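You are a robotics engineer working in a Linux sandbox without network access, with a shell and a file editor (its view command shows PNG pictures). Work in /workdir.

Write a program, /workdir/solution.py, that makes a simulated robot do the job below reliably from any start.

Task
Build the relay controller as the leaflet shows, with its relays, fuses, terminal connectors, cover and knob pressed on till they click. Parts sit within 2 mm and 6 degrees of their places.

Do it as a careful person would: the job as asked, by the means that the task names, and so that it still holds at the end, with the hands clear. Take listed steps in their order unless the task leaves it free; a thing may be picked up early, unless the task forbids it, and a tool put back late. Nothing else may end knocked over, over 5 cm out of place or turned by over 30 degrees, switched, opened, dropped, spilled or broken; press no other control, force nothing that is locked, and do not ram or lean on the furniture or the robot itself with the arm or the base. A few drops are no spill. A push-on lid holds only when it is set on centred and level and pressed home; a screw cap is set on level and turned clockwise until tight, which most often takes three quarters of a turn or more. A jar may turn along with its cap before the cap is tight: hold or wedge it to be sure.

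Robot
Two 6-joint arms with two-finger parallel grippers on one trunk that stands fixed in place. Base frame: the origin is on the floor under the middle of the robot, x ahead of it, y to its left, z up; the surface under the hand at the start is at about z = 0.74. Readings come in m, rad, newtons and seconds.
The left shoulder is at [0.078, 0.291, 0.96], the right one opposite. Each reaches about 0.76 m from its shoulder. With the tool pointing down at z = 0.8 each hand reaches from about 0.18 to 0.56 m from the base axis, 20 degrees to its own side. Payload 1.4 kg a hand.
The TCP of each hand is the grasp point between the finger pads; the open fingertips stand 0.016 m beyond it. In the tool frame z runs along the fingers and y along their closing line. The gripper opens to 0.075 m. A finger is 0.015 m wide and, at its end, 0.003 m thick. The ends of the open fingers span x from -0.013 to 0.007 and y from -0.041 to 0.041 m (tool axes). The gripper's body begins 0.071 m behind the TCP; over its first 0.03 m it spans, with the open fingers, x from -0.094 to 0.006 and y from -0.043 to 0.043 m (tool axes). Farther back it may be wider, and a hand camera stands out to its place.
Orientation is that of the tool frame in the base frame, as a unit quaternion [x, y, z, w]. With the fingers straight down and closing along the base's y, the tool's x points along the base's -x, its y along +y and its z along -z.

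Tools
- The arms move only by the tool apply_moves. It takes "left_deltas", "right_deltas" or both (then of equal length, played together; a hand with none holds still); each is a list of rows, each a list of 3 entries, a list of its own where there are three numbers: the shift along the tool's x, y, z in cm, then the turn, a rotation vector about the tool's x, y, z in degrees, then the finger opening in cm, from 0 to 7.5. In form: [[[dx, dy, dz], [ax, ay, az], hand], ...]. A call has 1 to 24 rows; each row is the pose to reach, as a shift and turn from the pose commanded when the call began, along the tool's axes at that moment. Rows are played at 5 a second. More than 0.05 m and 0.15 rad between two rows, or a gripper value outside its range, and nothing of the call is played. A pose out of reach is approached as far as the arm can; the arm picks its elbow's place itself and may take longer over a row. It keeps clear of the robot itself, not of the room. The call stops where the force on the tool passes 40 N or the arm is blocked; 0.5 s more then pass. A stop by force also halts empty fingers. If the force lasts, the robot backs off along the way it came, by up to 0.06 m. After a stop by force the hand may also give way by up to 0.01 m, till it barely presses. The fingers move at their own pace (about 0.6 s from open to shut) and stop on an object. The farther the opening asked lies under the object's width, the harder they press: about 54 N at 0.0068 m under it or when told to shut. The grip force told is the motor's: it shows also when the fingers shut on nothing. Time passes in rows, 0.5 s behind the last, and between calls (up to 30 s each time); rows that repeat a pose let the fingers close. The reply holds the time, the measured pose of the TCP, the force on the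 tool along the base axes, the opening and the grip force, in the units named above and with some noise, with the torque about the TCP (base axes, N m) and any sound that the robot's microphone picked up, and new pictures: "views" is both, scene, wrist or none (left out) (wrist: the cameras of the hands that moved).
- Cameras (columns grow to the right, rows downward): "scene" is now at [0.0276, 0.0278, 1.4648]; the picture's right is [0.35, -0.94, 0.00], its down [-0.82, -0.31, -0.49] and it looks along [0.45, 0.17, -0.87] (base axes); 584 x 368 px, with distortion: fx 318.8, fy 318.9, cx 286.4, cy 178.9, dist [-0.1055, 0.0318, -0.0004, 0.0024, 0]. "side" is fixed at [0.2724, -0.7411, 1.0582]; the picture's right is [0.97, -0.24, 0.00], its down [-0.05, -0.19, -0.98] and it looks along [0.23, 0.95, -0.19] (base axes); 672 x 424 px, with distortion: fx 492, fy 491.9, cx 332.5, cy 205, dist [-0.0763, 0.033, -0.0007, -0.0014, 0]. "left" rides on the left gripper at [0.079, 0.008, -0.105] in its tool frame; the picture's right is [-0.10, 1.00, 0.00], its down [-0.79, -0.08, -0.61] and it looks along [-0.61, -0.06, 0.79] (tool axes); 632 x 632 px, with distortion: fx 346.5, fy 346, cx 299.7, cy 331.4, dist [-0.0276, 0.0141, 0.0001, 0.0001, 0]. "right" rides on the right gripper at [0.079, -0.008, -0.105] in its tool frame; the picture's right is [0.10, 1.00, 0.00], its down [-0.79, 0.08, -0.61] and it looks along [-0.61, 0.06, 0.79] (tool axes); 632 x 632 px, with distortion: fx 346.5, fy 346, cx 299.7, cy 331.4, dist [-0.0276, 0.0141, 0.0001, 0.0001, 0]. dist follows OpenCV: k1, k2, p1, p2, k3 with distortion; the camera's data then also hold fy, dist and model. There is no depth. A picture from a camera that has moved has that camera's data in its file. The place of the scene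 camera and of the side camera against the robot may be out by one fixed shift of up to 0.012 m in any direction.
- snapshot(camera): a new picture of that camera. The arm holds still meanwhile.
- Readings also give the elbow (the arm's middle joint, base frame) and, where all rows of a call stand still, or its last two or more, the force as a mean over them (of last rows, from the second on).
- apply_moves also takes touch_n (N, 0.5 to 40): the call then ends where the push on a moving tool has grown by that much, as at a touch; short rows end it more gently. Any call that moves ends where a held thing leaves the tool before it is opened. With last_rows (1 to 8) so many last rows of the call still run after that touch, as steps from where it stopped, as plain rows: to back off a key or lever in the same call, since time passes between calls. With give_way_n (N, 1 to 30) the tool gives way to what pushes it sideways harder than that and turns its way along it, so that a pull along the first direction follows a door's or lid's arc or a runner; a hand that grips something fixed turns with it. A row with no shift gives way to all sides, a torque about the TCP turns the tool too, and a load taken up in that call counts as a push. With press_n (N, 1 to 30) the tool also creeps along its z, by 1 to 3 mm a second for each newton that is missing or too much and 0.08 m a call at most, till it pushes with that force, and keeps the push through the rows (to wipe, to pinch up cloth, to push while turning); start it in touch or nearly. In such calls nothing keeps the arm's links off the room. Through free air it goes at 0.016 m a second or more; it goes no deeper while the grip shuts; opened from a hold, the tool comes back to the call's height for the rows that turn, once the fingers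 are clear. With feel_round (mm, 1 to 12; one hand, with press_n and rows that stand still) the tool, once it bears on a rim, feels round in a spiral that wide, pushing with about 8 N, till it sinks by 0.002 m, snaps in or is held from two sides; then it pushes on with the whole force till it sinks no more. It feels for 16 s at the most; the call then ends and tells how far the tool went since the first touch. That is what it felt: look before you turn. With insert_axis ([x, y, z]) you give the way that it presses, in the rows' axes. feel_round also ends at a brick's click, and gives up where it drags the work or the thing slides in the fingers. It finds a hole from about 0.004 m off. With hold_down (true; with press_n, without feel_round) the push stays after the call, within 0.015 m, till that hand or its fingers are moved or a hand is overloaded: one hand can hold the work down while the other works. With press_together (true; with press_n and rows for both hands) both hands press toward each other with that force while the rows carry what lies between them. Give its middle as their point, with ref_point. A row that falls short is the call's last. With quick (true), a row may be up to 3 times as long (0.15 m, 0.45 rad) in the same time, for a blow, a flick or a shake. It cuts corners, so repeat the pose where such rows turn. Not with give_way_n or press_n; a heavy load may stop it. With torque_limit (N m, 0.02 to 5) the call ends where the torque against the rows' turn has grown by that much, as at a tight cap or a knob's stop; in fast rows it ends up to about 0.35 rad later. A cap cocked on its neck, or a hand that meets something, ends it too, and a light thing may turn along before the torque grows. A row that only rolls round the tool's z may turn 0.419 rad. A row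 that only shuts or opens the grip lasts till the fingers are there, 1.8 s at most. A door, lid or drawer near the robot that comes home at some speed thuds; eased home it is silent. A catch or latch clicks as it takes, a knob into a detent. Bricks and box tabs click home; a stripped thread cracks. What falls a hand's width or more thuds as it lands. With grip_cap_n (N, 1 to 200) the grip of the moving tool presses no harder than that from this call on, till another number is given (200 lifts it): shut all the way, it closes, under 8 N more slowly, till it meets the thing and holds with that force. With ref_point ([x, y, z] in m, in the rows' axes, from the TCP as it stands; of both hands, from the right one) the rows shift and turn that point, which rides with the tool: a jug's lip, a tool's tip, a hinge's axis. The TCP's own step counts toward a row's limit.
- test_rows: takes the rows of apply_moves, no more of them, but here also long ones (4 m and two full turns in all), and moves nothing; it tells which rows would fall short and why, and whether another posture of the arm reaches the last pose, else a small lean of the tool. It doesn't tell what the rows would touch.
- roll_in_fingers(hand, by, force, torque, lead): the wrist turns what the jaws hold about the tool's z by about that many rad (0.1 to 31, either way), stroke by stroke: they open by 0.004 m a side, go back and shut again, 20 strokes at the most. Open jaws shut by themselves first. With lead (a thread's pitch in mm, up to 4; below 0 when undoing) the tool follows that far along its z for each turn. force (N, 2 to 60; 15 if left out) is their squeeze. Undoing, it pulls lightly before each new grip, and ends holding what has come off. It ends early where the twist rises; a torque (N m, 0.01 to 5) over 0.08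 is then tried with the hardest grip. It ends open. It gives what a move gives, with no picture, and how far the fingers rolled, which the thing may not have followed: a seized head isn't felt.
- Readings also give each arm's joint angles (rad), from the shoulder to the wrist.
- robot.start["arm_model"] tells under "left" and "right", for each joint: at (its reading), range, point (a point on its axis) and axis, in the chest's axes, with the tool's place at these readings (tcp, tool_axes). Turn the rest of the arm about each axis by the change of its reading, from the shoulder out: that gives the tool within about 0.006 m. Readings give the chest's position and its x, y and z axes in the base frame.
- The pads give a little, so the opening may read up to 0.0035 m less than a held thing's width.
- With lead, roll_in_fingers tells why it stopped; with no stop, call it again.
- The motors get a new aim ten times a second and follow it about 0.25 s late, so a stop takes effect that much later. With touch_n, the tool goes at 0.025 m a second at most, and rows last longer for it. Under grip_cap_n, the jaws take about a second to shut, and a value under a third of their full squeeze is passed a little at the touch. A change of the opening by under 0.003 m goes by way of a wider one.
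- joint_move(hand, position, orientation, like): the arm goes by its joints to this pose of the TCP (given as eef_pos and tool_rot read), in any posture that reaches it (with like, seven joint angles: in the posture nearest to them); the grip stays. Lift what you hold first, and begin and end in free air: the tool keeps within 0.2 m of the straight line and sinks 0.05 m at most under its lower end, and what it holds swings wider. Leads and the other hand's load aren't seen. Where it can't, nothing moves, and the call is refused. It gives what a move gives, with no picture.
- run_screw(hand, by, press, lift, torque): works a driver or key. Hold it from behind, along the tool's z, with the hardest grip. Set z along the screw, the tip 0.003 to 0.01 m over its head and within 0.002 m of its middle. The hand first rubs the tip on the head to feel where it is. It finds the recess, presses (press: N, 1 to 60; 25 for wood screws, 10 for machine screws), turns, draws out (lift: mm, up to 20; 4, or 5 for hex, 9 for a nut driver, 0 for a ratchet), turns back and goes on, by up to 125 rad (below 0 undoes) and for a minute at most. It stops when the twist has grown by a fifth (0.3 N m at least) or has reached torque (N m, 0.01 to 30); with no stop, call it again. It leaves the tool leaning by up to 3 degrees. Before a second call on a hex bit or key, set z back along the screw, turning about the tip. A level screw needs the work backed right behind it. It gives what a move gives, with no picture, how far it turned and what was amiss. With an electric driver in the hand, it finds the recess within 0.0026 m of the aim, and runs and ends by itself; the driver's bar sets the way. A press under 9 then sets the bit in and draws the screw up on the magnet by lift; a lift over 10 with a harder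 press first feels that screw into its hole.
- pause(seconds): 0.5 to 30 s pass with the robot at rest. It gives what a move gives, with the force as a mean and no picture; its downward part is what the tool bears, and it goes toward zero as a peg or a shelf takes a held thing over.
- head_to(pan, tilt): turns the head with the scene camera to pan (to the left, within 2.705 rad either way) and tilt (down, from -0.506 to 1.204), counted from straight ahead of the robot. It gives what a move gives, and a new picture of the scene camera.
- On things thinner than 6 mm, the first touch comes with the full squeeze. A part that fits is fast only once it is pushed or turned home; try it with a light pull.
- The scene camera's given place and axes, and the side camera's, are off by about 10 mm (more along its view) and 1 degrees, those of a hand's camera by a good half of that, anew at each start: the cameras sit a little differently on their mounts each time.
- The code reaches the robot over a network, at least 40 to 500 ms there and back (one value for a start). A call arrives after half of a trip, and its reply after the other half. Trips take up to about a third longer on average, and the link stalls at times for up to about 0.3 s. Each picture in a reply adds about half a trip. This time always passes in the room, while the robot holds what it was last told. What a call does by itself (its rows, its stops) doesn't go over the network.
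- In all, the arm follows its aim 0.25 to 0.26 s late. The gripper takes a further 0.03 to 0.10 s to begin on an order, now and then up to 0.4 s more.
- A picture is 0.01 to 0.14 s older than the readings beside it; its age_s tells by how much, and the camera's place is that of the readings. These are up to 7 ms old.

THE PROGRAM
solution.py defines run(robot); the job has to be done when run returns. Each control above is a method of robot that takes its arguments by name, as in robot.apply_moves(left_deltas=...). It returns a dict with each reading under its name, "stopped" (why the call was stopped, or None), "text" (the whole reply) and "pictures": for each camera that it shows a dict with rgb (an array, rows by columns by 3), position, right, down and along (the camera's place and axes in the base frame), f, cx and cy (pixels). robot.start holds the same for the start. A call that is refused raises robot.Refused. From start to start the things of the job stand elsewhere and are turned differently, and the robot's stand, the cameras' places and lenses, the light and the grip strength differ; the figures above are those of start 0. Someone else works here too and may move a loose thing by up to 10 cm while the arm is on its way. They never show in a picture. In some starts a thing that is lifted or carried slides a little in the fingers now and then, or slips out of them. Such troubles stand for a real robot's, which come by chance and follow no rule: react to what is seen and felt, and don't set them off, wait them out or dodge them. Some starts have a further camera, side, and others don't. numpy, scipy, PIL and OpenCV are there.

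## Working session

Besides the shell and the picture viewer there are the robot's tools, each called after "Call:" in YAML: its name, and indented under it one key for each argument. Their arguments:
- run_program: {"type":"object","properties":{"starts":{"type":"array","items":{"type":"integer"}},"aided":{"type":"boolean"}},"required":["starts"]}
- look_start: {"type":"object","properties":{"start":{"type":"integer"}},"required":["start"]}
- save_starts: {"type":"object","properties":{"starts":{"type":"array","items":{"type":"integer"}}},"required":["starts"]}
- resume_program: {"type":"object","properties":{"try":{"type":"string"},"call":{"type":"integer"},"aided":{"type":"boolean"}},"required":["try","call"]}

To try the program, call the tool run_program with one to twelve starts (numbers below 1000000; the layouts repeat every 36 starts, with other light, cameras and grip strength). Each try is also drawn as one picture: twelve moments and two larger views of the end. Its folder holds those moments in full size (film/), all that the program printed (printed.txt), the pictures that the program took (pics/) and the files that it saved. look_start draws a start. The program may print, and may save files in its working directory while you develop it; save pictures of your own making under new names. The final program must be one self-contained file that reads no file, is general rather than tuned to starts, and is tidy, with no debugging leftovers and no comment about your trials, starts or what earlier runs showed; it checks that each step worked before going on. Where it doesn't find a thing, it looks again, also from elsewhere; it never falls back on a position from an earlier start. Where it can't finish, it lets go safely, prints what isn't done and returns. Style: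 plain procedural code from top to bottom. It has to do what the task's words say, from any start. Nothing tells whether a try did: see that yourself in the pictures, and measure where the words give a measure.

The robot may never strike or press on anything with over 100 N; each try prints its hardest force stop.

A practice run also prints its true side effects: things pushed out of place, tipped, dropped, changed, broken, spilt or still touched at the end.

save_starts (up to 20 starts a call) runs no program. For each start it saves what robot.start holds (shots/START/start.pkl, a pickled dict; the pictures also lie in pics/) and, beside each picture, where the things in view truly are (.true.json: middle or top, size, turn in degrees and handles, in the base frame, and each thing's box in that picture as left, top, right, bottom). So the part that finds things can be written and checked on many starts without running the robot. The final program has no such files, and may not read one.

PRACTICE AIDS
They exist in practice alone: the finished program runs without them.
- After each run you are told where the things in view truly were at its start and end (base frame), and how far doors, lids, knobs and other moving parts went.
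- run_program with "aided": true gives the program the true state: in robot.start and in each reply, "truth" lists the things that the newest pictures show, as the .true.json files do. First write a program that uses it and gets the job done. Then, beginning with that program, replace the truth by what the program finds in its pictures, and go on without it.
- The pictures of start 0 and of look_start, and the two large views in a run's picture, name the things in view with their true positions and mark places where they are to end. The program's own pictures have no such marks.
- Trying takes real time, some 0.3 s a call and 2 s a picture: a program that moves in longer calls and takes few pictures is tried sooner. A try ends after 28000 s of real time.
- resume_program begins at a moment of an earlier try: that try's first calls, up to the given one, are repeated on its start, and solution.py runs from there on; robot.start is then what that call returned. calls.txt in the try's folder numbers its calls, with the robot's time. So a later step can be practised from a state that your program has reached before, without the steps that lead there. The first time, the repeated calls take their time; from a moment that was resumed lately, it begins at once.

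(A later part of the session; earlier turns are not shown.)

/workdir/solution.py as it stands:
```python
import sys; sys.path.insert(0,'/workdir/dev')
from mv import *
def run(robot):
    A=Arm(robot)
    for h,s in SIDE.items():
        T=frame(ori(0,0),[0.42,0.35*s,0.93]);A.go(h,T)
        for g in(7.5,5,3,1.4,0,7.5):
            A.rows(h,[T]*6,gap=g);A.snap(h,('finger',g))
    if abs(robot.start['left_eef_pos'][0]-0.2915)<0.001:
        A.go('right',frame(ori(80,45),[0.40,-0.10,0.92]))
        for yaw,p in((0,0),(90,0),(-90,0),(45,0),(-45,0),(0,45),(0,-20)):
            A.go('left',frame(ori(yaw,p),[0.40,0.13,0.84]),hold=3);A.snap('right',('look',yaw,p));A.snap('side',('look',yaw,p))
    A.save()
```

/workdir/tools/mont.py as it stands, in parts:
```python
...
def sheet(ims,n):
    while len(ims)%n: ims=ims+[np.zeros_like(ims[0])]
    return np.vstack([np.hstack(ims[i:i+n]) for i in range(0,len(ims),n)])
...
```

View /workdir/start0/pics/000_scene.png

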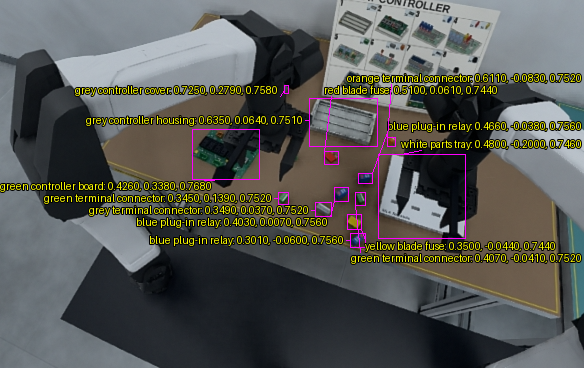

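```bash
cd /workdir; cat tools/s1.py tools/f1.py tools/lay.py tools/mont.py tools/c2.py; cat shots/0/pics/000_scene.true.json | head -c 3000; ls runs/* | head -80
```

```text
import sys,pickle; sys.path[:0]=['/workdir/tools','/workdir/dev']
from mod0 import *
from lay import things
from mont import sheet
RESTS=[np.eye(3),rot('y',90),rot('y',-90),rot('x',90),rot('x',-90)]
def cost(v,B,T,box):
    uv=lattice(np.arange(box[0],box[2],1.5),np.arange(box[1],box[3],1.5))
    d,c,n,who,_=cast([(B,T)],rays(v,uv));got=tint(sample(v['img'],uv));want=tint(shaded(c,n,who,inv(v['read'])[:3,2]))
    return np.minimum(((got-want)**2*[1,1,.5]).sum(1),.3).mean()
def locate(v,B,p,rests):
    C=v['read'];u=project(v,carry(inv(C),p));F=tint(v['img'])
    want=tint(B['colours'][0]*.85);tab=tint(TABLE)
    W=np.array([1,1,1 if want[2]<1.8 else .15])
    m=((((F-want)*W)**2).sum(-1)<(((F-tab)*W)**2).sum(-1))&((((F-want)*W)**2).sum(-1)<.5)
    if want[2]<1.8: m[300:]=0
    m=cv2.morphologyEx(m.astype(np.uint8),cv2.MORPH_OPEN,np.ones((3,3)))
    n,lab,st,cen=cv2.connectedComponentsWithStats(m)
    ok=[i for i in range(1,n) if 400<st[i,4]<7000]
    if not ok: return None
    i=min(ok,key=lambda i:np.linalg.norm(cen[i]-u));x,y,w,h,_=st[i];box=(x-15,y-15,x+w+15,y+h+15)
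    if np.linalg.norm(cen[i]-u)>70: return None
    hyp=[];V=B['solids'][0][0];d=C[:3,:3]@rays(v,cen[i])
    for R in rests:
        z=-(B['corners']@R.T)[:,2].min()+740;mid=R@V.mean(0)
        g=C[:3,3]+d*(z+mid[2]-C[2,3])/d[2]
        for yaw in range(0,360,10):
            Ry=rot('z',yaw);T=inv(C)@frame(Ry@R,g-Ry@mid);M=np.zeros_like(m)
            cv2.fillConvexPoly(M,cv2.convexHull(project(v,carry(T,V)).astype(np.int32)),1)
            hyp.append(((M&(lab==i)).sum()/(M|(lab==i)).sum(),T))
    hyp.sort(key=lambda h:-h[0]);out=[]
    for s,T in hyp[:14]:
        r=fit(v,B,T,reaches=(6,4,3,2),sigma=(8,8,8,4,4,4));out.append((cost(v,B,r['T'],box),r))
    return min(out,key=lambda o:o[0])[1]
ims=[]
for name,make,p,fixed in(('relay',relay,rp,'b pt'),('fuse',fuse,up_,'b pt'),('green t',plug,kp,'H'),('orange',lambda p:plug(p,2,AMBER),kp,'H'),('grey t',lambda p:plug(p,6,ASH),kp,'H'),('knob',knob,np_,'r0')):
    data=[]
    for run,s in(('006_start7',7),('005_start24',24)):
        for e in pickle.load(open(f'/workdir/runs/{run}/log.pkl','rb')):
            if name not in e['tag'][0] or 'red' in e['tag'][0]: continue
            v=make_view(e['pic']);P=np.array(e['r']['left_eef_pos'])
            t=min([t for t in things(s) if t['name']==e['tag'][0]],key=lambda t:np.linalg.norm(t['centre']-P))
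            r=locate(v,body(make(p),1.0),np.array(t['centre'])*1000,RESTS[1:] if t['tilt'] else RESTS[:1])
            if r and r['found']>.5: data.append([v,r['T'],()])
    print(name,len(data));q=refine_model(make,p,data,[k for k in p if k not in fixed.split()],rounds=5,pitch=1.0)
    B=body(make(q),1.0)
    for d in data[:4]: ims.append(cv2.resize(draw(d[0],B,d[1],fit(d[0],B,d[1],reaches=(2,)),4,pad=6),(230,230),interpolation=cv2.INTER_AREA))
cv2.imwrite('/workdir/v.png',sheet(ims,8))
import sys,pickle; sys.path[:0]=['/workdir/tools','/workdir/dev']
from mod0 import *
import kin
from mont import sheet
np.set_printoptions(precision=2,suppress=True,linewidth=170)
def mm(T): T=T.copy();T[:3,3]*=1000;return T
data=[]
def add(pic,r,h):
    v=make_view(pic);X=inv(v['read'])@mm(kin.tool(r,h));data.append(dict(v=v,T0=X,T=X,gap=r[h+'_finger_gap']*1000,h=h))
for run in('008_start0','008_start24'):
    for e in pickle.load(open(f'/workdir/runs/{run}/log.pkl','rb')):
        if e['tag'][0]=='finger': add(e['pic'],e['r'],e['cam'])
for s in range(36):
    st=pickle.load(open(f'/workdir/shots/{s}/start.pkl','rb'))
    for h in('left','right'): add(st['pictures'][h],st,h)

fp.update(tz=16,xf0=4.5,xf1=6.6,xb0=-2,xb1=-4,xb2=-18,xb3=-33,yo0=2.1,yo1=2.8,yo2=6.1,yo3=12,yi0=1.2,yi2=0.05,yi3=1.2,xf2=6.3,xf3=6.5,z1=3.4,z2=19,z3=36)
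p=dict(fp);free=[k for k in fp if k[-1]!='4' and k not in ('tz','yi0')];fp['yi0']=p['yi0']=1.0;SG=(5,5,7,.6,.6,.6)
G=twists(lattice(np.arange(-16,17,1.5),np.arange(-14,15,1.5),np.arange(-20,21,4)))
groups=[data[i:i+6] for i in range(0,24,6)]+[[d] for d in data[24:]]
for gr in groups:
    d=gr[0];B=body(fingers(p,d['gap']),1.0)
    r=max((fit(d['v'],B,T,reaches=(6,4,3),prior=d['T0'],sigma=SG) for T in search(d['v'],B,d['T0'],G@d['T0'])),key=lambda r:r['found'])
    d['T']=r['T'];d['found']=r['found']
print(np.sort([g[0]['found'] for g in groups])[:12])
groups=[g for g in groups if g[0]['found']>0.6]
info=np.diag(1/np.r_[SG[:3],np.radians(SG[3:])]**2)
for it in range(10):
    H=np.eye(len(free))/4;g=np.array([fp[k]-p[k] for k in free])/4;cache={};keep=[]
    for gr in groups:
        Js,Ks,ws,rs=[],[],[],[];T=gr[0]['T']
        for d in gr:
            gap=max(round(d['gap']),0) if len(gr)>1 else 75
            if gap not in cache:
                B=body(fingers(p,gap),1.0);dP=[]
                for k in free:
                    q=dict(p);q[k]+=0.01;dP.append((body(fingers(q,gap),1.0,B['counts'])['P']-B['P'])/0.01)
                cache[gap]=B,dP
            B,dP=cache[gap]
            r=fit(d['v'],B,T,reaches=(3,),sigma=(1e-4,)*6);d['res']=r
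            J=jacobian(d['v'],T,B['P'][r['idx']],r['nrm'])
            Js.append(J);Ks.append(np.stack([(J[:,:3]*x[r['idx']]).sum(1) for x in dP],1));ws.append(r['w']*(len(gr)>1 and 3 or 1));rs.append(r['r'])
        J,K,w,r=np.vstack(Js),np.vstack(Ks),np.concatenate(ws),np.concatenate(rs)
        Hi=inv((J.T*w)@J+info);JK=(J.T*w)@K;b=(J.T*w)@r-info@untwist(inv(gr[0]['T0'])@T)
        H+=(K.T*w)@K-JK.T@Hi@JK;g+=(K.T*w)@r-JK.T@Hi@b;keep.append((gr[0],Hi,JK,b))
    dx=np.linalg.solve(H,g)
    for k,x in zip(free,dx): p[k]+=x
    for d,Hi,JK,b in keep: d['T']=d['T']@twist(Hi@(b-JK@dx))
print(', '.join(f'{k}={p[k]:.2f}' for k in p))
E=np.array([np.r_[inv(d['T'])[:3,3]-inv(d['T0'])[:3,3],untwist(inv(d['T'])@d['T0'])[3:]*57.3,d['res']['found'],d['res']['rms']] for d in [g[0] for g in groups]])
print(E[:4]);print(np.mean(E[4:],0),E[4:].std(0),np.abs(E[4:]).max(0),np.sort(E[4:,6])[:10])
for gr in groups[:4]:
    print([ (inv(fit(d['v'],body(fingers(p,d['gap']),1.0),gr[0]['T'],reaches=(3,2),prior=d['T0'],sigma=SG)['T'])@gr[0]['T'])[:3,3].round(1).tolist() for d in gr])
pickle.dump(p,open('/workdir/ffit.pkl','wb'))
import json,glob,pickle,numpy as np,cv2
def things(s):
    T={}
    for f in glob.glob(f'/workdir/shots/{s}/pics/*.true.json'):
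        for t in json.load(open(f))['things']:
            T[(t['name'],tuple(t['centre']))]=t
    return sorted(T.values(),key=lambda t:t['name'])
if __name__=='__main__':
  ims=[]
  for s in range(36):
    T=things(s)
    st=pickle.load(open(f'shots/{s}/start.pkl','rb'))
    print(s,len(T),list(st['pictures']),[ (t['name'].split()[-1][:4],t['centre'],t['yaw'],t['tilt']) for t in T if 'controller' in t['name'] or 'tray' in t['name']], [(t['name'],t['tilt']) for t in T if t['tilt'] and 'fuse' not in t['name']],[t['tilt'] for t in T if 'fuse' in t['name']])
    im=np.full((270,400,3),255,np.uint8)
    def P(x,y): return (int(200-y*330),int(270-x*300))
    for t in T:
        a=np.radians(t['yaw']);c=np.array(t['centre'][:2]);sx,sy=t['size'][:2]
        if t['tilt']: sx=sy
        R=np.array([[np.cos(a),-np.sin(a)],[np.sin(a),np.cos(a)]])
        pts=[P(*(c+R@np.array([i*sx/2,j*sy/2]))) for i,j in((1,1),(1,-1),(-1,-1),(-1,1))]
        col={'blue':(255,0,0),'green':(0,160,0),'grey':(120,120,120),'red':(0,0,255),'yellow':(0,200,220),'orange':(0,120,255),'black':(0,0,0),'white':(220,220,220)}[t['name'].split()[0]]
        cv2.fillPoly(im,[np.array(pts)],col)
        if 'controller' in t['name']: cv2.line(im,P(*c),P(*(c+R@np.array([sx/2,0]))),(0,0,255),1)
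    for y in(.3,-.3): cv2.circle(im,P(.06,y),4,(0,0,0),-1); cv2.circle(im,P(.06,y),int(.55*315),(200,200,200),1)
    cv2.putText(im,str(s),(5,20),0,.6,(0,0,0));cv2.rectangle(im,(0,0),(399,269),(0,0,0))
    ims.append(im)
  cv2.imwrite('lay_a.png',np.vstack([np.hstack(ims[i:i+4]) for i in range(0,20,4)]))
  cv2.imwrite('lay_b.png',np.vstack([np.hstack(ims[i:i+4]) for i in range(20,36,4)]))
import sys,pickle,cv2,numpy as np
sys.path.insert(0,'/workdir/dev')
from kin import *
def proj(p,X,C=None):
    C=campose(p) if C is None else C
    Y=(np.atleast_2d(X)-C[:3,3])@C[:3,:3]
    K=np.array([[p['f'],0,p['cx']],[0,p['fy'],p['cy']],[0,0,1]])
    return cv2.projectPoints(Y,np.zeros(3),np.zeros(3),K,np.array(p['dist'],float))[0][:,0]
def sheet(ims,n):
    while len(ims)%n: ims=ims+[np.zeros_like(ims[0])]
    return np.vstack([np.hstack(ims[i:i+n]) for i in range(0,len(ims),n)])
def crop(rgb,u,v,w,h,s,flip=True):
    im=cv2.getRectSubPix(rgb[:,:,::-1].copy(),(w,h),(float(round(u))+.5,float(round(v))+.5))
    im=cv2.resize(im,None,fx=s,fy=s,interpolation=cv2.INTER_CUBIC)
    return im[::-1,::-1].copy() if flip else im
import sys,pickle; sys.path[:0]=['/workdir/tools','/workdir/dev']
import kin
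from vis import *
from scipy.optimize import least_squares
np.set_printoptions(precision=2,suppress=True,linewidth=170)
def mm(T): T=T.copy();T[:3,3]*=1000;return T
def grav(q):
    T,F=kin.fk('left',q,True);AX=[(2,-1),(1,1),(1,1),(1,1),(0,1),(2,1)]
    M=[(1,1.0,[0,0,.13]),(2,1.0,[-.04,0,.13]),(3,.4,[0,0,-.04]),(5,.9,[0,0,-.06]),(5,.1,[-.12,0,-.06])]
    tau=np.zeros(6)
    for j in range(6):
        a=F[j][:3,AX[j][0]]*AX[j][1]
        for k,m,c in M:
            if k>=j: tau[j]+=a@np.cross(carry(F[k],c)-F[j][:3,3],[0,0,-9.8*m])
    return tau
for run in sys.argv[1:]:
    O=[o for o in pickle.load(open(f'/workdir/runs/{run}/poses.pkl','rb')) if o['found']>0.62]
    for o in O:
        o['q']=kin.joints(o['r'],'left');o['tau']=grav(o['q'])
    X0=inv(mm(kin.fk('left',O[0]['q'])))@O[0]['read']
    for o in O:
        Tt=o['read']@inv(X0);Tt[:3,3]/=1000;o['q']=kin.ik('left',Tt)
    big=[o for o in O if o['tag'][1]=='big']
    def err(x,o):
        q=o['q']+x[:6]/57.3+x[18:24]/57.3*o['tau']+x[24:30]/57.3*np.tanh(o['tau']/0.05)+x[30:36]/57.3*(o['q']-[0,.7,1.5,1,1.57,0])
        C=mm(kin.fk('left',q))@X0@twist(np.r_[x[6:9],x[9:12]/57.3]);k=12 if o['name']=='board' else 15
        W=o['W']@frame(rot('z',x[k+2]),[x[k],x[k+1],0])
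        d=untwist(inv(C@o['T'])@W);return np.r_[W[:3,:3]@d[:3],W[:3,:3]@d[3:]*57.3]
    for nm,sg in(('offs',[3]*6+[6]*3+[1]*3+[.4]*6+[1e-3]*18),('+flex',[3]*6+[6]*3+[1]*3+[.4]*6+[1]*6+[1e-3]*12),('+play',[3]*6+[6]*3+[1]*3+[.4]*6+[1]*12+[1e-3]*6),('+gain',[3]*6+[6]*3+[1]*3+[.4]*6+[1]*18)):
        s=least_squares(lambda x:np.r_[np.concatenate([err(x,o)/[1,1,1,.3,.3,.3] for o in big]),x/sg],np.zeros(36),loss='soft_l1')
        E=np.array([err(s.x,o) for o in big]);print(run,nm,len(big),'rms',np.sqrt((E**2).mean(0)))
        if nm in('offs','+gain'): print('   off',s.x[:6],'cam',s.x[6:12],'flex',s.x[18:24],'play',s.x[24:30],'gain',s.x[30:])
    sm=[o for o in O if o['tag'][1]=='small']
    if run==sys.argv[1]:
      for o in sm:
        f=lambda o:np.r_[o['cmd']['left'][:3,3]*1000,(o['read']@inv(X0))[:3,3],(o['W']@inv(o['T'])@inv(X0))[:3,3]]
        d=untwist((o['W']@inv(o['T']))@inv(sm[0]['W']@inv(sm[0]['T'])))[3:]*57.3;d2=untwist(o['read']@inv(sm[0]['read']))[3:]*57.3
        print((f(o)-f(sm[0])).round(1),d2.round(1),d.round(1))
{"time_s": 0.0, "things": [{"name": "grey controller housing", "centre": [0.635, 0.064, 0.751], "size": [0.18, 0.108, 0.022], "yaw": -89.0, "tilt": 0, "foot_top_z": [0.74, 0.762], "box": [309, 98, 377, 146]}, {"name": "green controller board", "centre": [0.426, 0.338, 0.768], "size": [0.16, 0.1, 0.056], "yaw": -98.0, "tilt": 0, "foot_top_z": [0.74, 0.796], "box": [192, 129, 259, 179]}, {"name": "blue plug-in relay", "centre": [0.549, 0.192, 0.756], "size": [0.014, 0.029, 0.032], "yaw": 84.0, "tilt": 0, "foot_top_z": [0.74, 0.772]}, {"name": "blue plug-in relay", "centre": [0.466, -0.038, 0.756], "size": [0.014, 0.029, 0.032], "yaw": -150.0, "tilt": 0, "foot_top_z": [0.74, 0.772], "box": [358, 173, 372, 183]}, {"name": "blue plug-in relay", "centre":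 [0.403, 0.007, 0.756], "size": [0.014, 0.029, 0.032], "yaw": -129.0, "tilt": 0, "foot_top_z": [0.74, 0.772], "box": [334, 187, 348, 201]}, {"name": "blue plug-in relay", "centre": [0.301, -0.06, 0.756], "size": [0.014, 0.029, 0.032], "yaw": 55.0, "tilt": 0, "foot_top_z": [0.74, 0.772], "box": [350, 233, 365, 247]}, {"name": "yellow blade fuse", "centre": [0.35, -0.044, 0.744], "size": [0.009, 0.029, 0.029], "yaw": 165.0, "tilt": 90, "foot_top_z": [0.74, 0.749], "box": [347, 214, 361, 229]}, {"name": "red blade fuse", "centre": [0.51, 0.061, 0.744], "size": [0.009, 0.029, 0.029], "yaw": 147.0, "tilt": 90, "foot_top_z": [0.74, 0.749], "box": [324, 151, 338, 164]}, {"name": "green terminal connector", "centre": [0.345, 0.139, 0.752], "size": [0.023, 0.014, 0.024], "yaw": -16.0, "tilt": 0, "foot_top_z": [0.74, 0.764], "box": [278, 192, 288, 204]}, {"name": "green terminal connector", "centre": [0.407, -0.041, 0.752], "size": [0.023, 0.014, 0.024], "yaw": 36.0, "tilt": 0, "foot_top_z": [0.74, 0.764], "box": [355, 192, 365, 205]}, {"name": "green terminal connector", "centre": [0.472, 0.156, 0.752], "size": [0.023, 0.014, 0.024], "yaw": 38.0, "tilt": 0, "foot_top_z": [0.74, 0.764]}, {"name": "orange terminal connector", "centre": [0.611, -0.083, 0.752], "size": [0.013, 0.014, 0.024], "yaw": -130.0, "tilt": 0, "foot_top_z": [0.74, 0.764], "box": [387, 137, 395, 146]}, {"name": "grey terminal connector", "centre": [0.349, 0.037, 0.752], "size": [0.033, 0.014, 0.024], "yaw": -105.0, "tilt": 0, "foot_top_z": [0.74, 0.764], "box": [315, 202, 331, 216]}, {"name": "grey controller cover", "centre": [0.725, 0.279, 0.758], "size": [0.17, 0.054, 0.037], "yaw": 169.0, "tilt": 0, "foot_top_z": [0.74, 0.777], "box": [284, 85, 288, 93]}, {"name": "black knob", "centre": [0.594, 0.215, 0.748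], "size": [0.022, 0.022, 0.016], "yaw": 177.0, "tilt": 0, "foot_top_z": [0.74, 0.756]}, {"name": "white parts tray", "centre": [0.48, -0.2, 0.746], "size": [0.21, 0.18, 0.013], "yaw": -90.0, "tilt": 0, "foot_top_z": [0.74, 0.753], "box": [378, 154, 465, 238]}]}runs/002_start1:
pics

runs/004_start0:
calls.txt
film
film.png
pics
printed.txt
solution.py

runs/005_start24:
calls.txt
film
film.png
log.pkl
pics
printed.txt
solution.py

runs/005_start7:
calls.txt
film
film.png
log.pkl
pics
printed.txt
solution.py

runs/006_start7:
calls.txt
film
film.png
log.pkl
pics
printed.txt
solution.py

runs/007_start14:
calls.txt
film
film.png
log.pkl
pics
poses.pkl
printed.txt
solution.py

runs/007_start24:
calls.txt
film
film.png
pics
printed.txt
solution.py

runs/007_start30:
calls.txt
film
film.png
log.pkl
pics
poses.pkl
printed.txt
solution.py

runs/008_start0:
calls.txt
film
film.png
log.pkl
pics
printed.txt
solution.py

runs/008_start24:
calls.txt
film
film.png
log.pkl
```

View /workdir/lay_a.png

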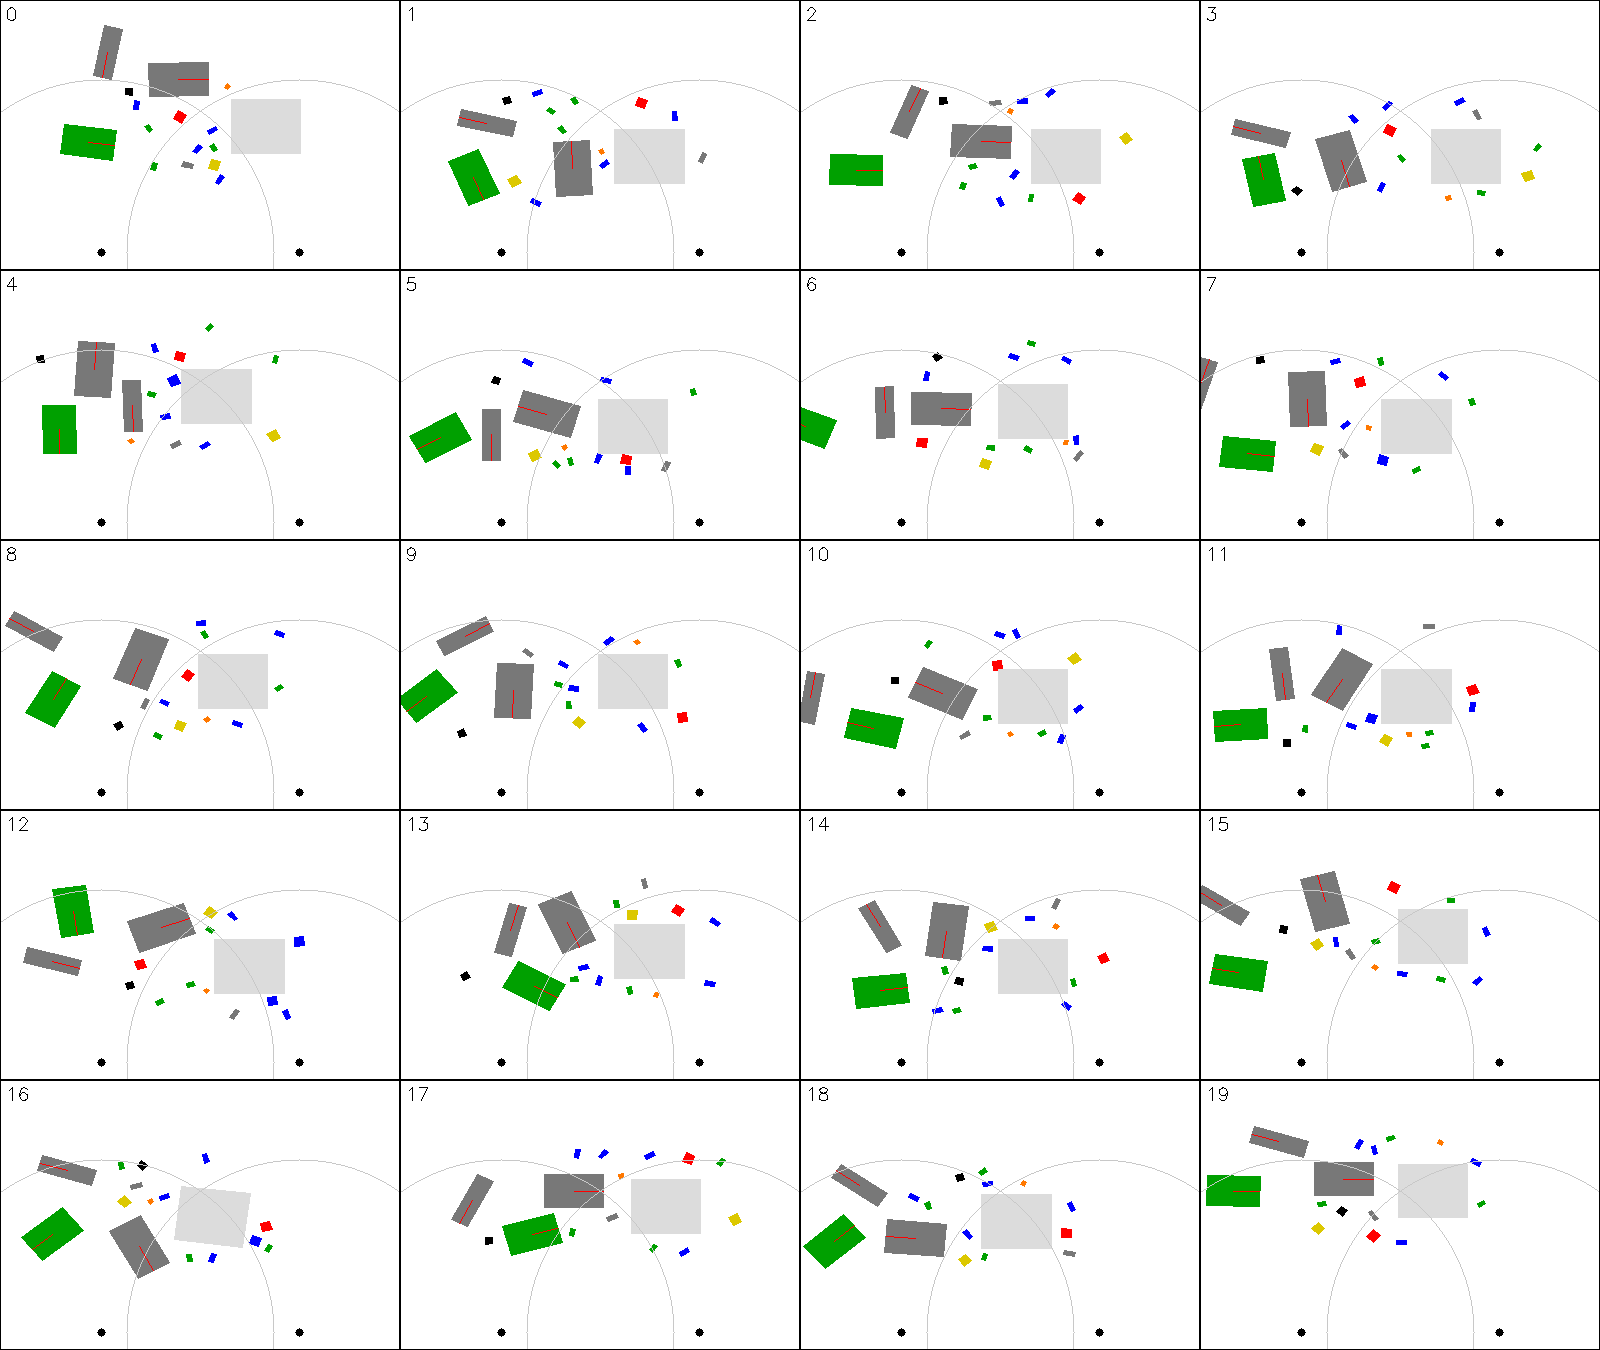

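View /workdir/lay_b.png

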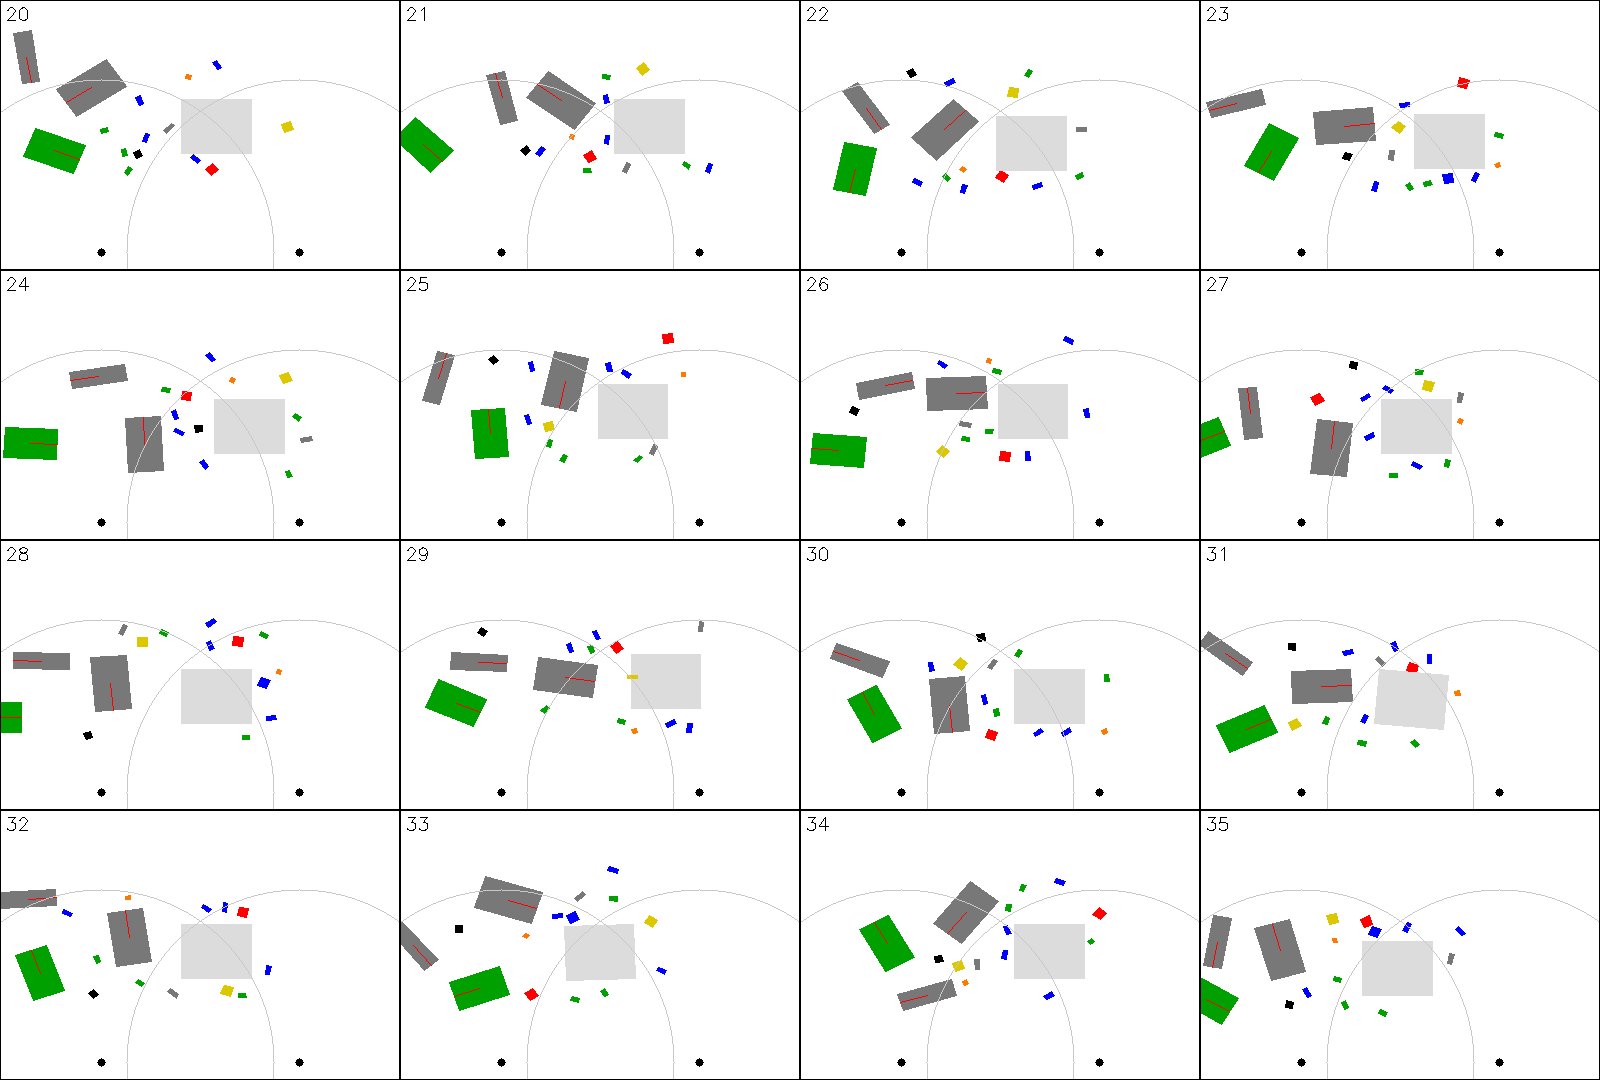

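```bash
cd /workdir; cat runs/006_start7/solution.py; cat runs/007_start14/solution.py; python3 - <<'E'
import pickle
for run in ('006_start7','005_start24','007_start14','007_start30','008_start0'):
    L=pickle.load(open(f'runs/{run}/log.pkl','rb'))
    print(run,len(L),[(e['cam'][0],e['tag']) for e in L][:60])
E
```

```text
import sys; sys.path.insert(0,'/workdir/dev')
from mv import *
def run(robot):
    A=Arm(robot);tr=robot.start['truth']
    A.go('right',frame(ori(-30),[0.25,-0.45,0.95]))
    h='left'
    def view(t,yaw,pitch,roll=0,off=(0.03,0,0.05),tag=None):
        R=ori(yaw,pitch,roll);c=np.array(t['centre'])
        T=frame(R,c-R@np.array(off))
        low=min((T@np.array([x,y,z,1]))[2] for x,y,z in[(0,.04,.016),(0,-.04,.016),(-.094,.043,-.071),(-.094,-.043,-.071),(.11,0,-.09)])
        if low<0.805: T[:3,3]-=R@np.array([-.35,0,.93])*(0.805-low)/-(R@np.array([-.35,0,.93]))[2]
        if margin(h,T)<0.03: return
        if np.linalg.norm(T[:3,3]-A.cmd[h][:3,3])>0.03 or True:
            U=A.cmd[h].copy();U[2,3]+=0.04
            V=T.copy();V[2,3]+=0.04
            if margin(h,U)>0 and margin(h,V)>0: A.go(h,U,hold=0);A.go(h,V,hold=0)
        A.go(h,T,hold=3);A.snap(h,(t['name'],yaw,pitch,roll))
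        if 0: print(t['name'],yaw,pitch,roll,np.round((tool(A.r,h)-T)[:3,3]*1000,1),A.r['left_force'])
    done=set()
    for t in tr:
        n=t['name']
        key=(n,t['tilt'])
        c=t['centre'];az=np.degrees(np.arctan2(c[1]-.3,c[0]-.06))
        if key in done or np.hypot(c[1]-.3,c[0]-.06)>0.56 or 'tray' in n: continue
        done.add(key)
        big='controller' in n
        for dy,p in ([(0,0),(0,25),(-55,-10),(-110,0),(-110,-25),(55,-10),(110,0),(110,-25),(110,25),(0,-25),(-110,25)] if big else [(0,25),(0,-15),(-105,-15),(-105,25),(105,-15),(105,25)]):
            view(t,az+dy,p,off=(0.035,0,0.07) if big else (0.025,0,0.045))
    A.save()
import sys; sys.path.insert(0,'/workdir/dev')
from mv import *
def run(robot):
    A=Arm(robot);tr=robot.start['truth'];rng=np.random.default_rng(0)
    A.go('right',frame(ori(-30),[0.25,-0.45,0.95]))
    h='left'
    for name,n in(('board',26),('housing',22)):
        t=[t for t in tr if name in t['name']][0];c=np.array(t['centre']);k=0
        az=np.degrees(np.arctan2(c[1]-.3,c[0]-.06))
        P=[]
        while len(P)<n:
            R=ori(az+rng.uniform(-110,110),rng.uniform(-30,45),rng.uniform(-15,15))
            z=rng.uniform(0.07,0.16)
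            T=frame(R,c-R@np.array([0.03-rng.uniform(0,.35)*(z-0.07),rng.uniform(-.04,.04),z]))
            if margin(h,T)>0.12 and T[2,3]>0.845 and T[0,3]>0.22 and T[0,3]<0.6: P.append(T)
        for T in P:
            A.go(h,T,hold=3);A.snap(h,(name,'big'))
    t=[t for t in tr if 'board' in t['name']][0];c=np.array(t['centre'])
    az=np.degrees(np.arctan2(c[1]-.3,c[0]-.06))
    T=frame(ori(az),c+np.array([0,0,0.075]));A.go(h,T,hold=3);A.snap(h,('board','small'))
    for ax in range(3):
        for d in (1,1,1,2,-1,-1,-1,-2):
            T=T.copy();T[ax,3]+=d/1000;A.rows(h,[T]*3);A.snap(h,('board','small'))
    for d in(1,1,-1,-1,-2,2):
        T=T@frame(rot('z',d));A.rows(h,[T]*3);A.snap(h,('board','small'))
    T=frame(ori(0,-20),[0.3,0.45,1.0]);A.go(h,T)
    for g in(7.5,5,3,1.4,0):
        A.rows(h,[T]*6,gap=g);A.snap(h,('finger',g))
    A.save()
006_start7 56 [('l', ('grey controller housing', np.float64(-2.799519639702534), 0, 0)), ('l', ('grey controller housing', np.float64(-2.799519639702534), 25, 0)), ('l', ('grey controller housing', np.float64(-57.79951963970253), -10, 0)), ('l', ('grey controller housing', np.float64(-112.79951963970254), 0, 0)), ('l', ('grey controller housing', np.float64(-112.79951963970254), -25, 0)), ('l', ('grey controller housing', np.float64(52.20048036029747), -10, 0)), ('l', ('grey controller housing', np.float64(107.20048036029746), 0, 0)), ('l', ('grey controller housing', np.float64(107.20048036029746), -25, 0)), ('l', ('grey controller housing', np.float64(107.20048036029746), 25, 0)), ('l', ('grey controller housing', np.float64(-112.79951963970254), 25, 0)), ('l', ('green controller board', np.float64(35.22745794390672), 0, 0)), ('l', ('green controller board', np.float64(35.22745794390672), 25, 0)), ('l', ('green controller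 board', np.float64(-19.77254205609328), -10, 0)), ('l', ('green controller board', np.float64(-74.77254205609327), 0, 0)), ('l', ('green controller board', np.float64(-74.77254205609327), -25, 0)), ('l', ('green controller board', np.float64(90.22745794390673), -10, 0)), ('l', ('green controller board', np.float64(145.22745794390673), 0, 0)), ('l', ('green controller board', np.float64(145.22745794390673), -25, 0)), ('l', ('green controller board', np.float64(35.22745794390672), -25, 0)), ('l', ('blue plug-in relay', np.float64(-50.39873153457215), 25, 0)), ('l', ('blue plug-in relay', np.float64(-50.39873153457215), -15, 0)), ('l', ('blue plug-in relay', np.float64(-155.39873153457216), -15, 0)), ('l', ('blue plug-in relay', np.float64(-155.39873153457216), 25, 0)), ('l', ('blue plug-in relay', np.float64(54.60126846542785), -15, 0)), ('l', ('blue plug-in relay', np.float64(54.60126846542785), 25, 0)), ('l', ('blue plug-in relay', np.float64(-11.020770937290578), 25, 0)), ('l', ('blue plug-in relay', np.float64(-116.02077093729058), -15, 0)), ('l', ('blue plug-in relay', np.float64(93.97922906270942), -15, 0)), ('l', ('yellow blade fuse', np.float64(-11.218842281268822), 25, 0)), ('l', ('yellow blade fuse', np.float64(-11.218842281268822), -15, 0)), ('l', ('yellow blade fuse', np.float64(-116.21884228126882), -15, 0)), ('l', ('yellow blade fuse', np.float64(93.78115771873118), -15, 0)), ('l', ('red blade fuse', np.float64(-21.01278970687259), 25, 0)), ('l', ('red blade fuse', np.float64(-126.01278970687258), -15, 0)), ('l', ('red blade fuse', np.float64(83.98721029312742), -15, 0)), ('l', ('green terminal connector', np.float64(-63.56606021766922), 25, 0)), ('l', ('green terminal connector', np.float64(-168.56606021766922), -15, 0)), ('l', ('green terminal connector',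 np.float64(-168.56606021766922), 25, 0)), ('l', ('green terminal connector', np.float64(41.43393978233078), -15, 0)), ('l', ('green terminal connector', np.float64(41.43393978233078), 25, 0)), ('l', ('orange terminal connector', np.float64(-33.13916354676122), 25, 0)), ('l', ('orange terminal connector', np.float64(-33.13916354676122), -15, 0)), ('l', ('orange terminal connector', np.float64(-138.1391635467612), -15, 0)), ('l', ('orange terminal connector', np.float64(-138.1391635467612), 25, 0)), ('l', ('orange terminal connector', np.float64(71.86083645323879), -15, 0)), ('l', ('orange terminal connector', np.float64(71.86083645323879), 25, 0)), ('l', ('grey terminal connector', np.float64(-29.20309338402985), 25, 0)), ('l', ('grey terminal connector', np.float64(-29.20309338402985), -15, 0)), ('l', ('grey terminal connector', np.float64(-134.20309338402984), -15, 0)), ('l', ('grey terminal connector', np.float64(-134.20309338402984), 25, 0)), ('l', ('grey terminal connector', np.float64(75.79690661597016), -15, 0)), ('l', ('grey terminal connector', np.float64(75.79690661597016), 25, 0)), ('l', ('grey controller cover', np.float64(33.63254166226413), 25, 0)), ('l', ('grey controller cover', np.float64(-76.36745833773587), -25, 0)), ('l', ('grey controller cover', np.float64(143.63254166226415), -25, 0)), ('l', ('black knob', np.float64(12.932608396739514), 25, 0))]
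005_start24 40 [('l', ('grey controller housing', np.float64(-27.095552493751796), 0, 0)), ('l', ('grey controller housing', np.float64(-27.095552493751796), 25, 0)), ('l', ('grey controller housing', np.float64(-82.0955524937518), -10, 0)), ('l', ('grey controller housing', np.float64(-137.0955524937518), 0, 0)), ('l', ('grey controller housing', np.float64(-137.0955524937518), -25, 0)), ('l', ('grey controller housing', np.float64(27.904447506248204), -10, 0)), ('l', ('grey controller housing', np.float64(82.9044475062482), 0, 0)), ('l', ('grey controller housing', np.float64(82.9044475062482), -25, 0)), ('l', ('grey controller housing', np.float64(-27.095552493751796), -25, 0)), ('l', ('green controller board', np.float64(39.110320825013154), 0, 0)), ('l', ('green controller board', np.float64(39.110320825013154), 25, 0)), ('l', ('green controller board', np.float64(-15.889679174986846), -10, 0)), ('l', ('green controller board', np.float64(-70.88967917498684), 0, 0)), ('l', ('green controller board', np.float64(-70.88967917498684), -25, 0)), ('l', ('green controller board', np.float64(94.11032082501316), -10, 0)), ('l', ('green controller board', np.float64(149.11032082501316), 0, 0)), ('l', ('green controller board', np.float64(149.11032082501316), -25, 0)), ('l', ('blue plug-in relay', np.float64(-38.1909498203866), 25, 0)), ('l', ('blue plug-in relay', np.float64(-143.1909498203866), -15, 0)), ('l', ('blue plug-in relay', np.float64(-143.1909498203866), 25, 0)), ('l', ('blue plug-in relay', np.float64(66.8090501796134), -15, 0)), ('l', ('blue plug-in relay', np.float64(66.8090501796134), 25, 0)), ('l', ('red blade fuse', np.float64(-31.660751096636602), 25, 0)), ('l', ('red blade fuse', np.float64(-136.6607510966366), -15, 0)), ('l', ('red blade fuse', np.float64(73.3392489033634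), -15, 0)), ('l', ('green terminal connector', np.float64(-24.11936413725841), 25, 0)), ('l', ('green terminal connector', np.float64(-129.1193641372584), -15, 0)), ('l', ('green terminal connector', np.float64(-129.1193641372584), 25, 0)), ('l', ('green terminal connector', np.float64(80.88063586274158), -15, 0)), ('l', ('green terminal connector', np.float64(80.88063586274158), 25, 0)), ('l', ('grey controller cover', np.float64(0.9430552324710096), 25, 0)), ('l', ('grey controller cover', np.float64(-109.05694476752899), 0, 0)), ('l', ('grey controller cover', np.float64(-109.05694476752899), -25, 0)), ('l', ('grey controller cover', np.float64(110.94305523247101), 0, 0)), ('l', ('grey controller cover', np.float64(110.94305523247101), -25, 0)), ('l', ('black knob', np.float64(-43.58441216922054), 25, 0)), ('l', ('black knob', np.float64(-148.58441216922054), -15, 0)), ('l', ('black knob', np.float64(-148.58441216922054), 25, 0)), ('l', ('black knob', np.float64(61.41558783077946), -15, 0)), ('l', ('black knob', np.float64(61.41558783077946), 25, 0))]
007_start14 84 [('l', ('board', 'big')), ('l', ('board', 'big')), ('l', ('board', 'big')), ('l', ('board', 'big')), ('l', ('board', 'big')), ('l', ('board', 'big')), ('l', ('board', 'big')), ('l', ('board', 'big')), ('l', ('board', 'big')), ('l', ('board', 'big')), ('l', ('board', 'big')), ('l', ('board', 'big')), ('l', ('board', 'big')), ('l', ('board', 'big')), ('l', ('board', 'big')), ('l', ('board', 'big')), ('l', ('board', 'big')), ('l', ('board', 'big')), ('l', ('board', 'big')), ('l', ('board', 'big')), ('l', ('board', 'big')), ('l', ('board', 'big')), ('l', ('board', 'big')), ('l', ('board', 'big')), ('l', ('board', 'big')), ('l', ('board', 'big')), ('l', ('housing', 'big')), ('l', ('housing', 'big')), ('l', ('housing',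 'big')), ('l', ('housing', 'big')), ('l', ('housing', 'big')), ('l', ('housing', 'big')), ('l', ('housing', 'big')), ('l', ('housing', 'big')), ('l', ('housing', 'big')), ('l', ('housing', 'big')), ('l', ('housing', 'big')), ('l', ('housing', 'big')), ('l', ('housing', 'big')), ('l', ('housing', 'big')), ('l', ('housing', 'big')), ('l', ('housing', 'big')), ('l', ('housing', 'big')), ('l', ('housing', 'big')), ('l', ('housing', 'big')), ('l', ('housing', 'big')), ('l', ('housing', 'big')), ('l', ('housing', 'big')), ('l', ('board', 'small')), ('l', ('board', 'small')), ('l', ('board', 'small')), ('l', ('board', 'small')), ('l', ('board', 'small')), ('l', ('board', 'small')), ('l', ('board', 'small')), ('l', ('board', 'small')), ('l', ('board', 'small')), ('l', ('board', 'small')), ('l', ('board', 'small')), ('l', ('board', 'small'))]
007_start30 84 [('l', ('board', 'big')), ('l', ('board', 'big')), ('l', ('board', 'big')), ('l', ('board', 'big')), ('l', ('board', 'big')), ('l', ('board', 'big')), ('l', ('board', 'big')), ('l', ('board', 'big')), ('l', ('board', 'big')), ('l', ('board', 'big')), ('l', ('board', 'big')), ('l', ('board', 'big')), ('l', ('board', 'big')), ('l', ('board', 'big')), ('l', ('board', 'big')), ('l', ('board', 'big')), ('l', ('board', 'big')), ('l', ('board', 'big')), ('l', ('board', 'big')), ('l', ('board', 'big')), ('l', ('board', 'big')), ('l', ('board', 'big')), ('l', ('board', 'big')), ('l', ('board', 'big')), ('l', ('board', 'big')), ('l', ('board', 'big')), ('l', ('housing', 'big')), ('l', ('housing', 'big')), ('l', ('housing', 'big')), ('l', ('housing', 'big')), ('l', ('housing', 'big')), ('l', ('housing', 'big')), ('l', ('housing', 'big')), ('l', ('housing', 'big')), ('l', ('housing', 'big')), ('l', ('housing', 'big')), ('l', ('housing',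 'big')), ('l', ('housing', 'big')), ('l', ('housing', 'big')), ('l', ('housing', 'big')), ('l', ('housing', 'big')), ('l', ('housing', 'big')), ('l', ('housing', 'big')), ('l', ('housing', 'big')), ('l', ('housing', 'big')), ('l', ('housing', 'big')), ('l', ('housing', 'big')), ('l', ('housing', 'big')), ('l', ('board', 'small')), ('l', ('board', 'small')), ('l', ('board', 'small')), ('l', ('board', 'small')), ('l', ('board', 'small')), ('l', ('board', 'small')), ('l', ('board', 'small')), ('l', ('board', 'small')), ('l', ('board', 'small')), ('l', ('board', 'small')), ('l', ('board', 'small')), ('l', ('board', 'small'))]
008_start0 26 [('l', ('finger', 7.5)), ('l', ('finger', 5)), ('l', ('finger', 3)), ('l', ('finger', 1.4)), ('l', ('finger', 0)), ('l', ('finger', 7.5)), ('r', ('finger', 7.5)), ('r', ('finger', 5)), ('r', ('finger', 3)), ('r', ('finger', 1.4)), ('r', ('finger', 0)), ('r', ('finger', 7.5)), ('r', ('look', 0, 0)), ('s', ('look', 0, 0)), ('r', ('look', 90, 0)), ('s', ('look', 90, 0)), ('r', ('look', -90, 0)), ('s', ('look', -90, 0)), ('r', ('look', 45, 0)), ('s', ('look', 45, 0)), ('r', ('look', -45, 0)), ('s', ('look', -45, 0)), ('r', ('look', 0, 45)), ('s', ('look', 0, 45)), ('r', ('look', 0, -20)), ('s', ('look', 0, -20))]
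```

```bash
cd /workdir; python3 - <<'E'
import pickle,sys,cv2,numpy as np
sys.path[:0]=['tools','dev']
from mont import sheet
L=pickle.load(open('runs/006_start7/log.pkl','rb'))
ims=[L[i]['pic']['rgb'][:400,:,::-1] for i in (0,11,19,28,35,46)]
cv2.imwrite('v.png',sheet(ims,3))
E
ls runs/004_start0/pics; cat runs/004_start0/solution.py
```

```text
000_left.json
000_left.png
000_right.json
000_right.png
000_scene.json
000_scene.png
000_side.json
000_side.png
002_left.json
002_left.png
004_right.json
004_right.png
010_right.json
010_right.png
011_scene.json
011_scene.png
015_left.json
015_left.png
017_left.json
017_left.png
import numpy as np, os, sys, time
from scipy.spatial.transform import Rotation as Rot
def ori(yaw,pitch=0):
    return Rot.from_euler('z',yaw,degrees=True)*Rot.from_euler('y',-pitch,degrees=True)*Rot.from_quat([0,1,0,0])
def run(robot):
    print(os.getcwd(), os.listdir('.'), sys.version, os.cpu_count())
    print([a for a in dir(robot) if not a.startswith('_')])
    print(robot.start.get('truth'))
    def go(hand,p,yaw,pitch):
        try:
            r=robot.joint_move(hand=hand,position=list(p),orientation=list(ori(yaw,pitch).as_quat()))
            print(r['text'])
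            r=robot.snapshot(camera=hand)
            print(r['text'], list(r))
        except robot.Refused as e:
            print('refused',e)
    go('left',[0.35,0.40,0.95],0,0)
    go('right',[0.60,-0.05,1.0],10,45)
    go('right',[0.68,-0.05,1.02],10,50)
    go('right',[0.68,0.03,1.02],20,50)
    go('right',[0.68,-0.03,0.95],20,50)
    go('right',[0.30,-0.35,0.95],0,0)
    robot.head_to(pan=0.1,tilt=0.9)
    go('left',[0.46,0.338,0.88],0,-20)
    go('left',[0.46,0.338,0.84],0,-30)
    go('left',[0.42,0.338,0.84],0,0)
    go('left',[0.42,0.338,0.9],0,0)
    go('left',[0.62,0.1,0.88],-20,0)
```

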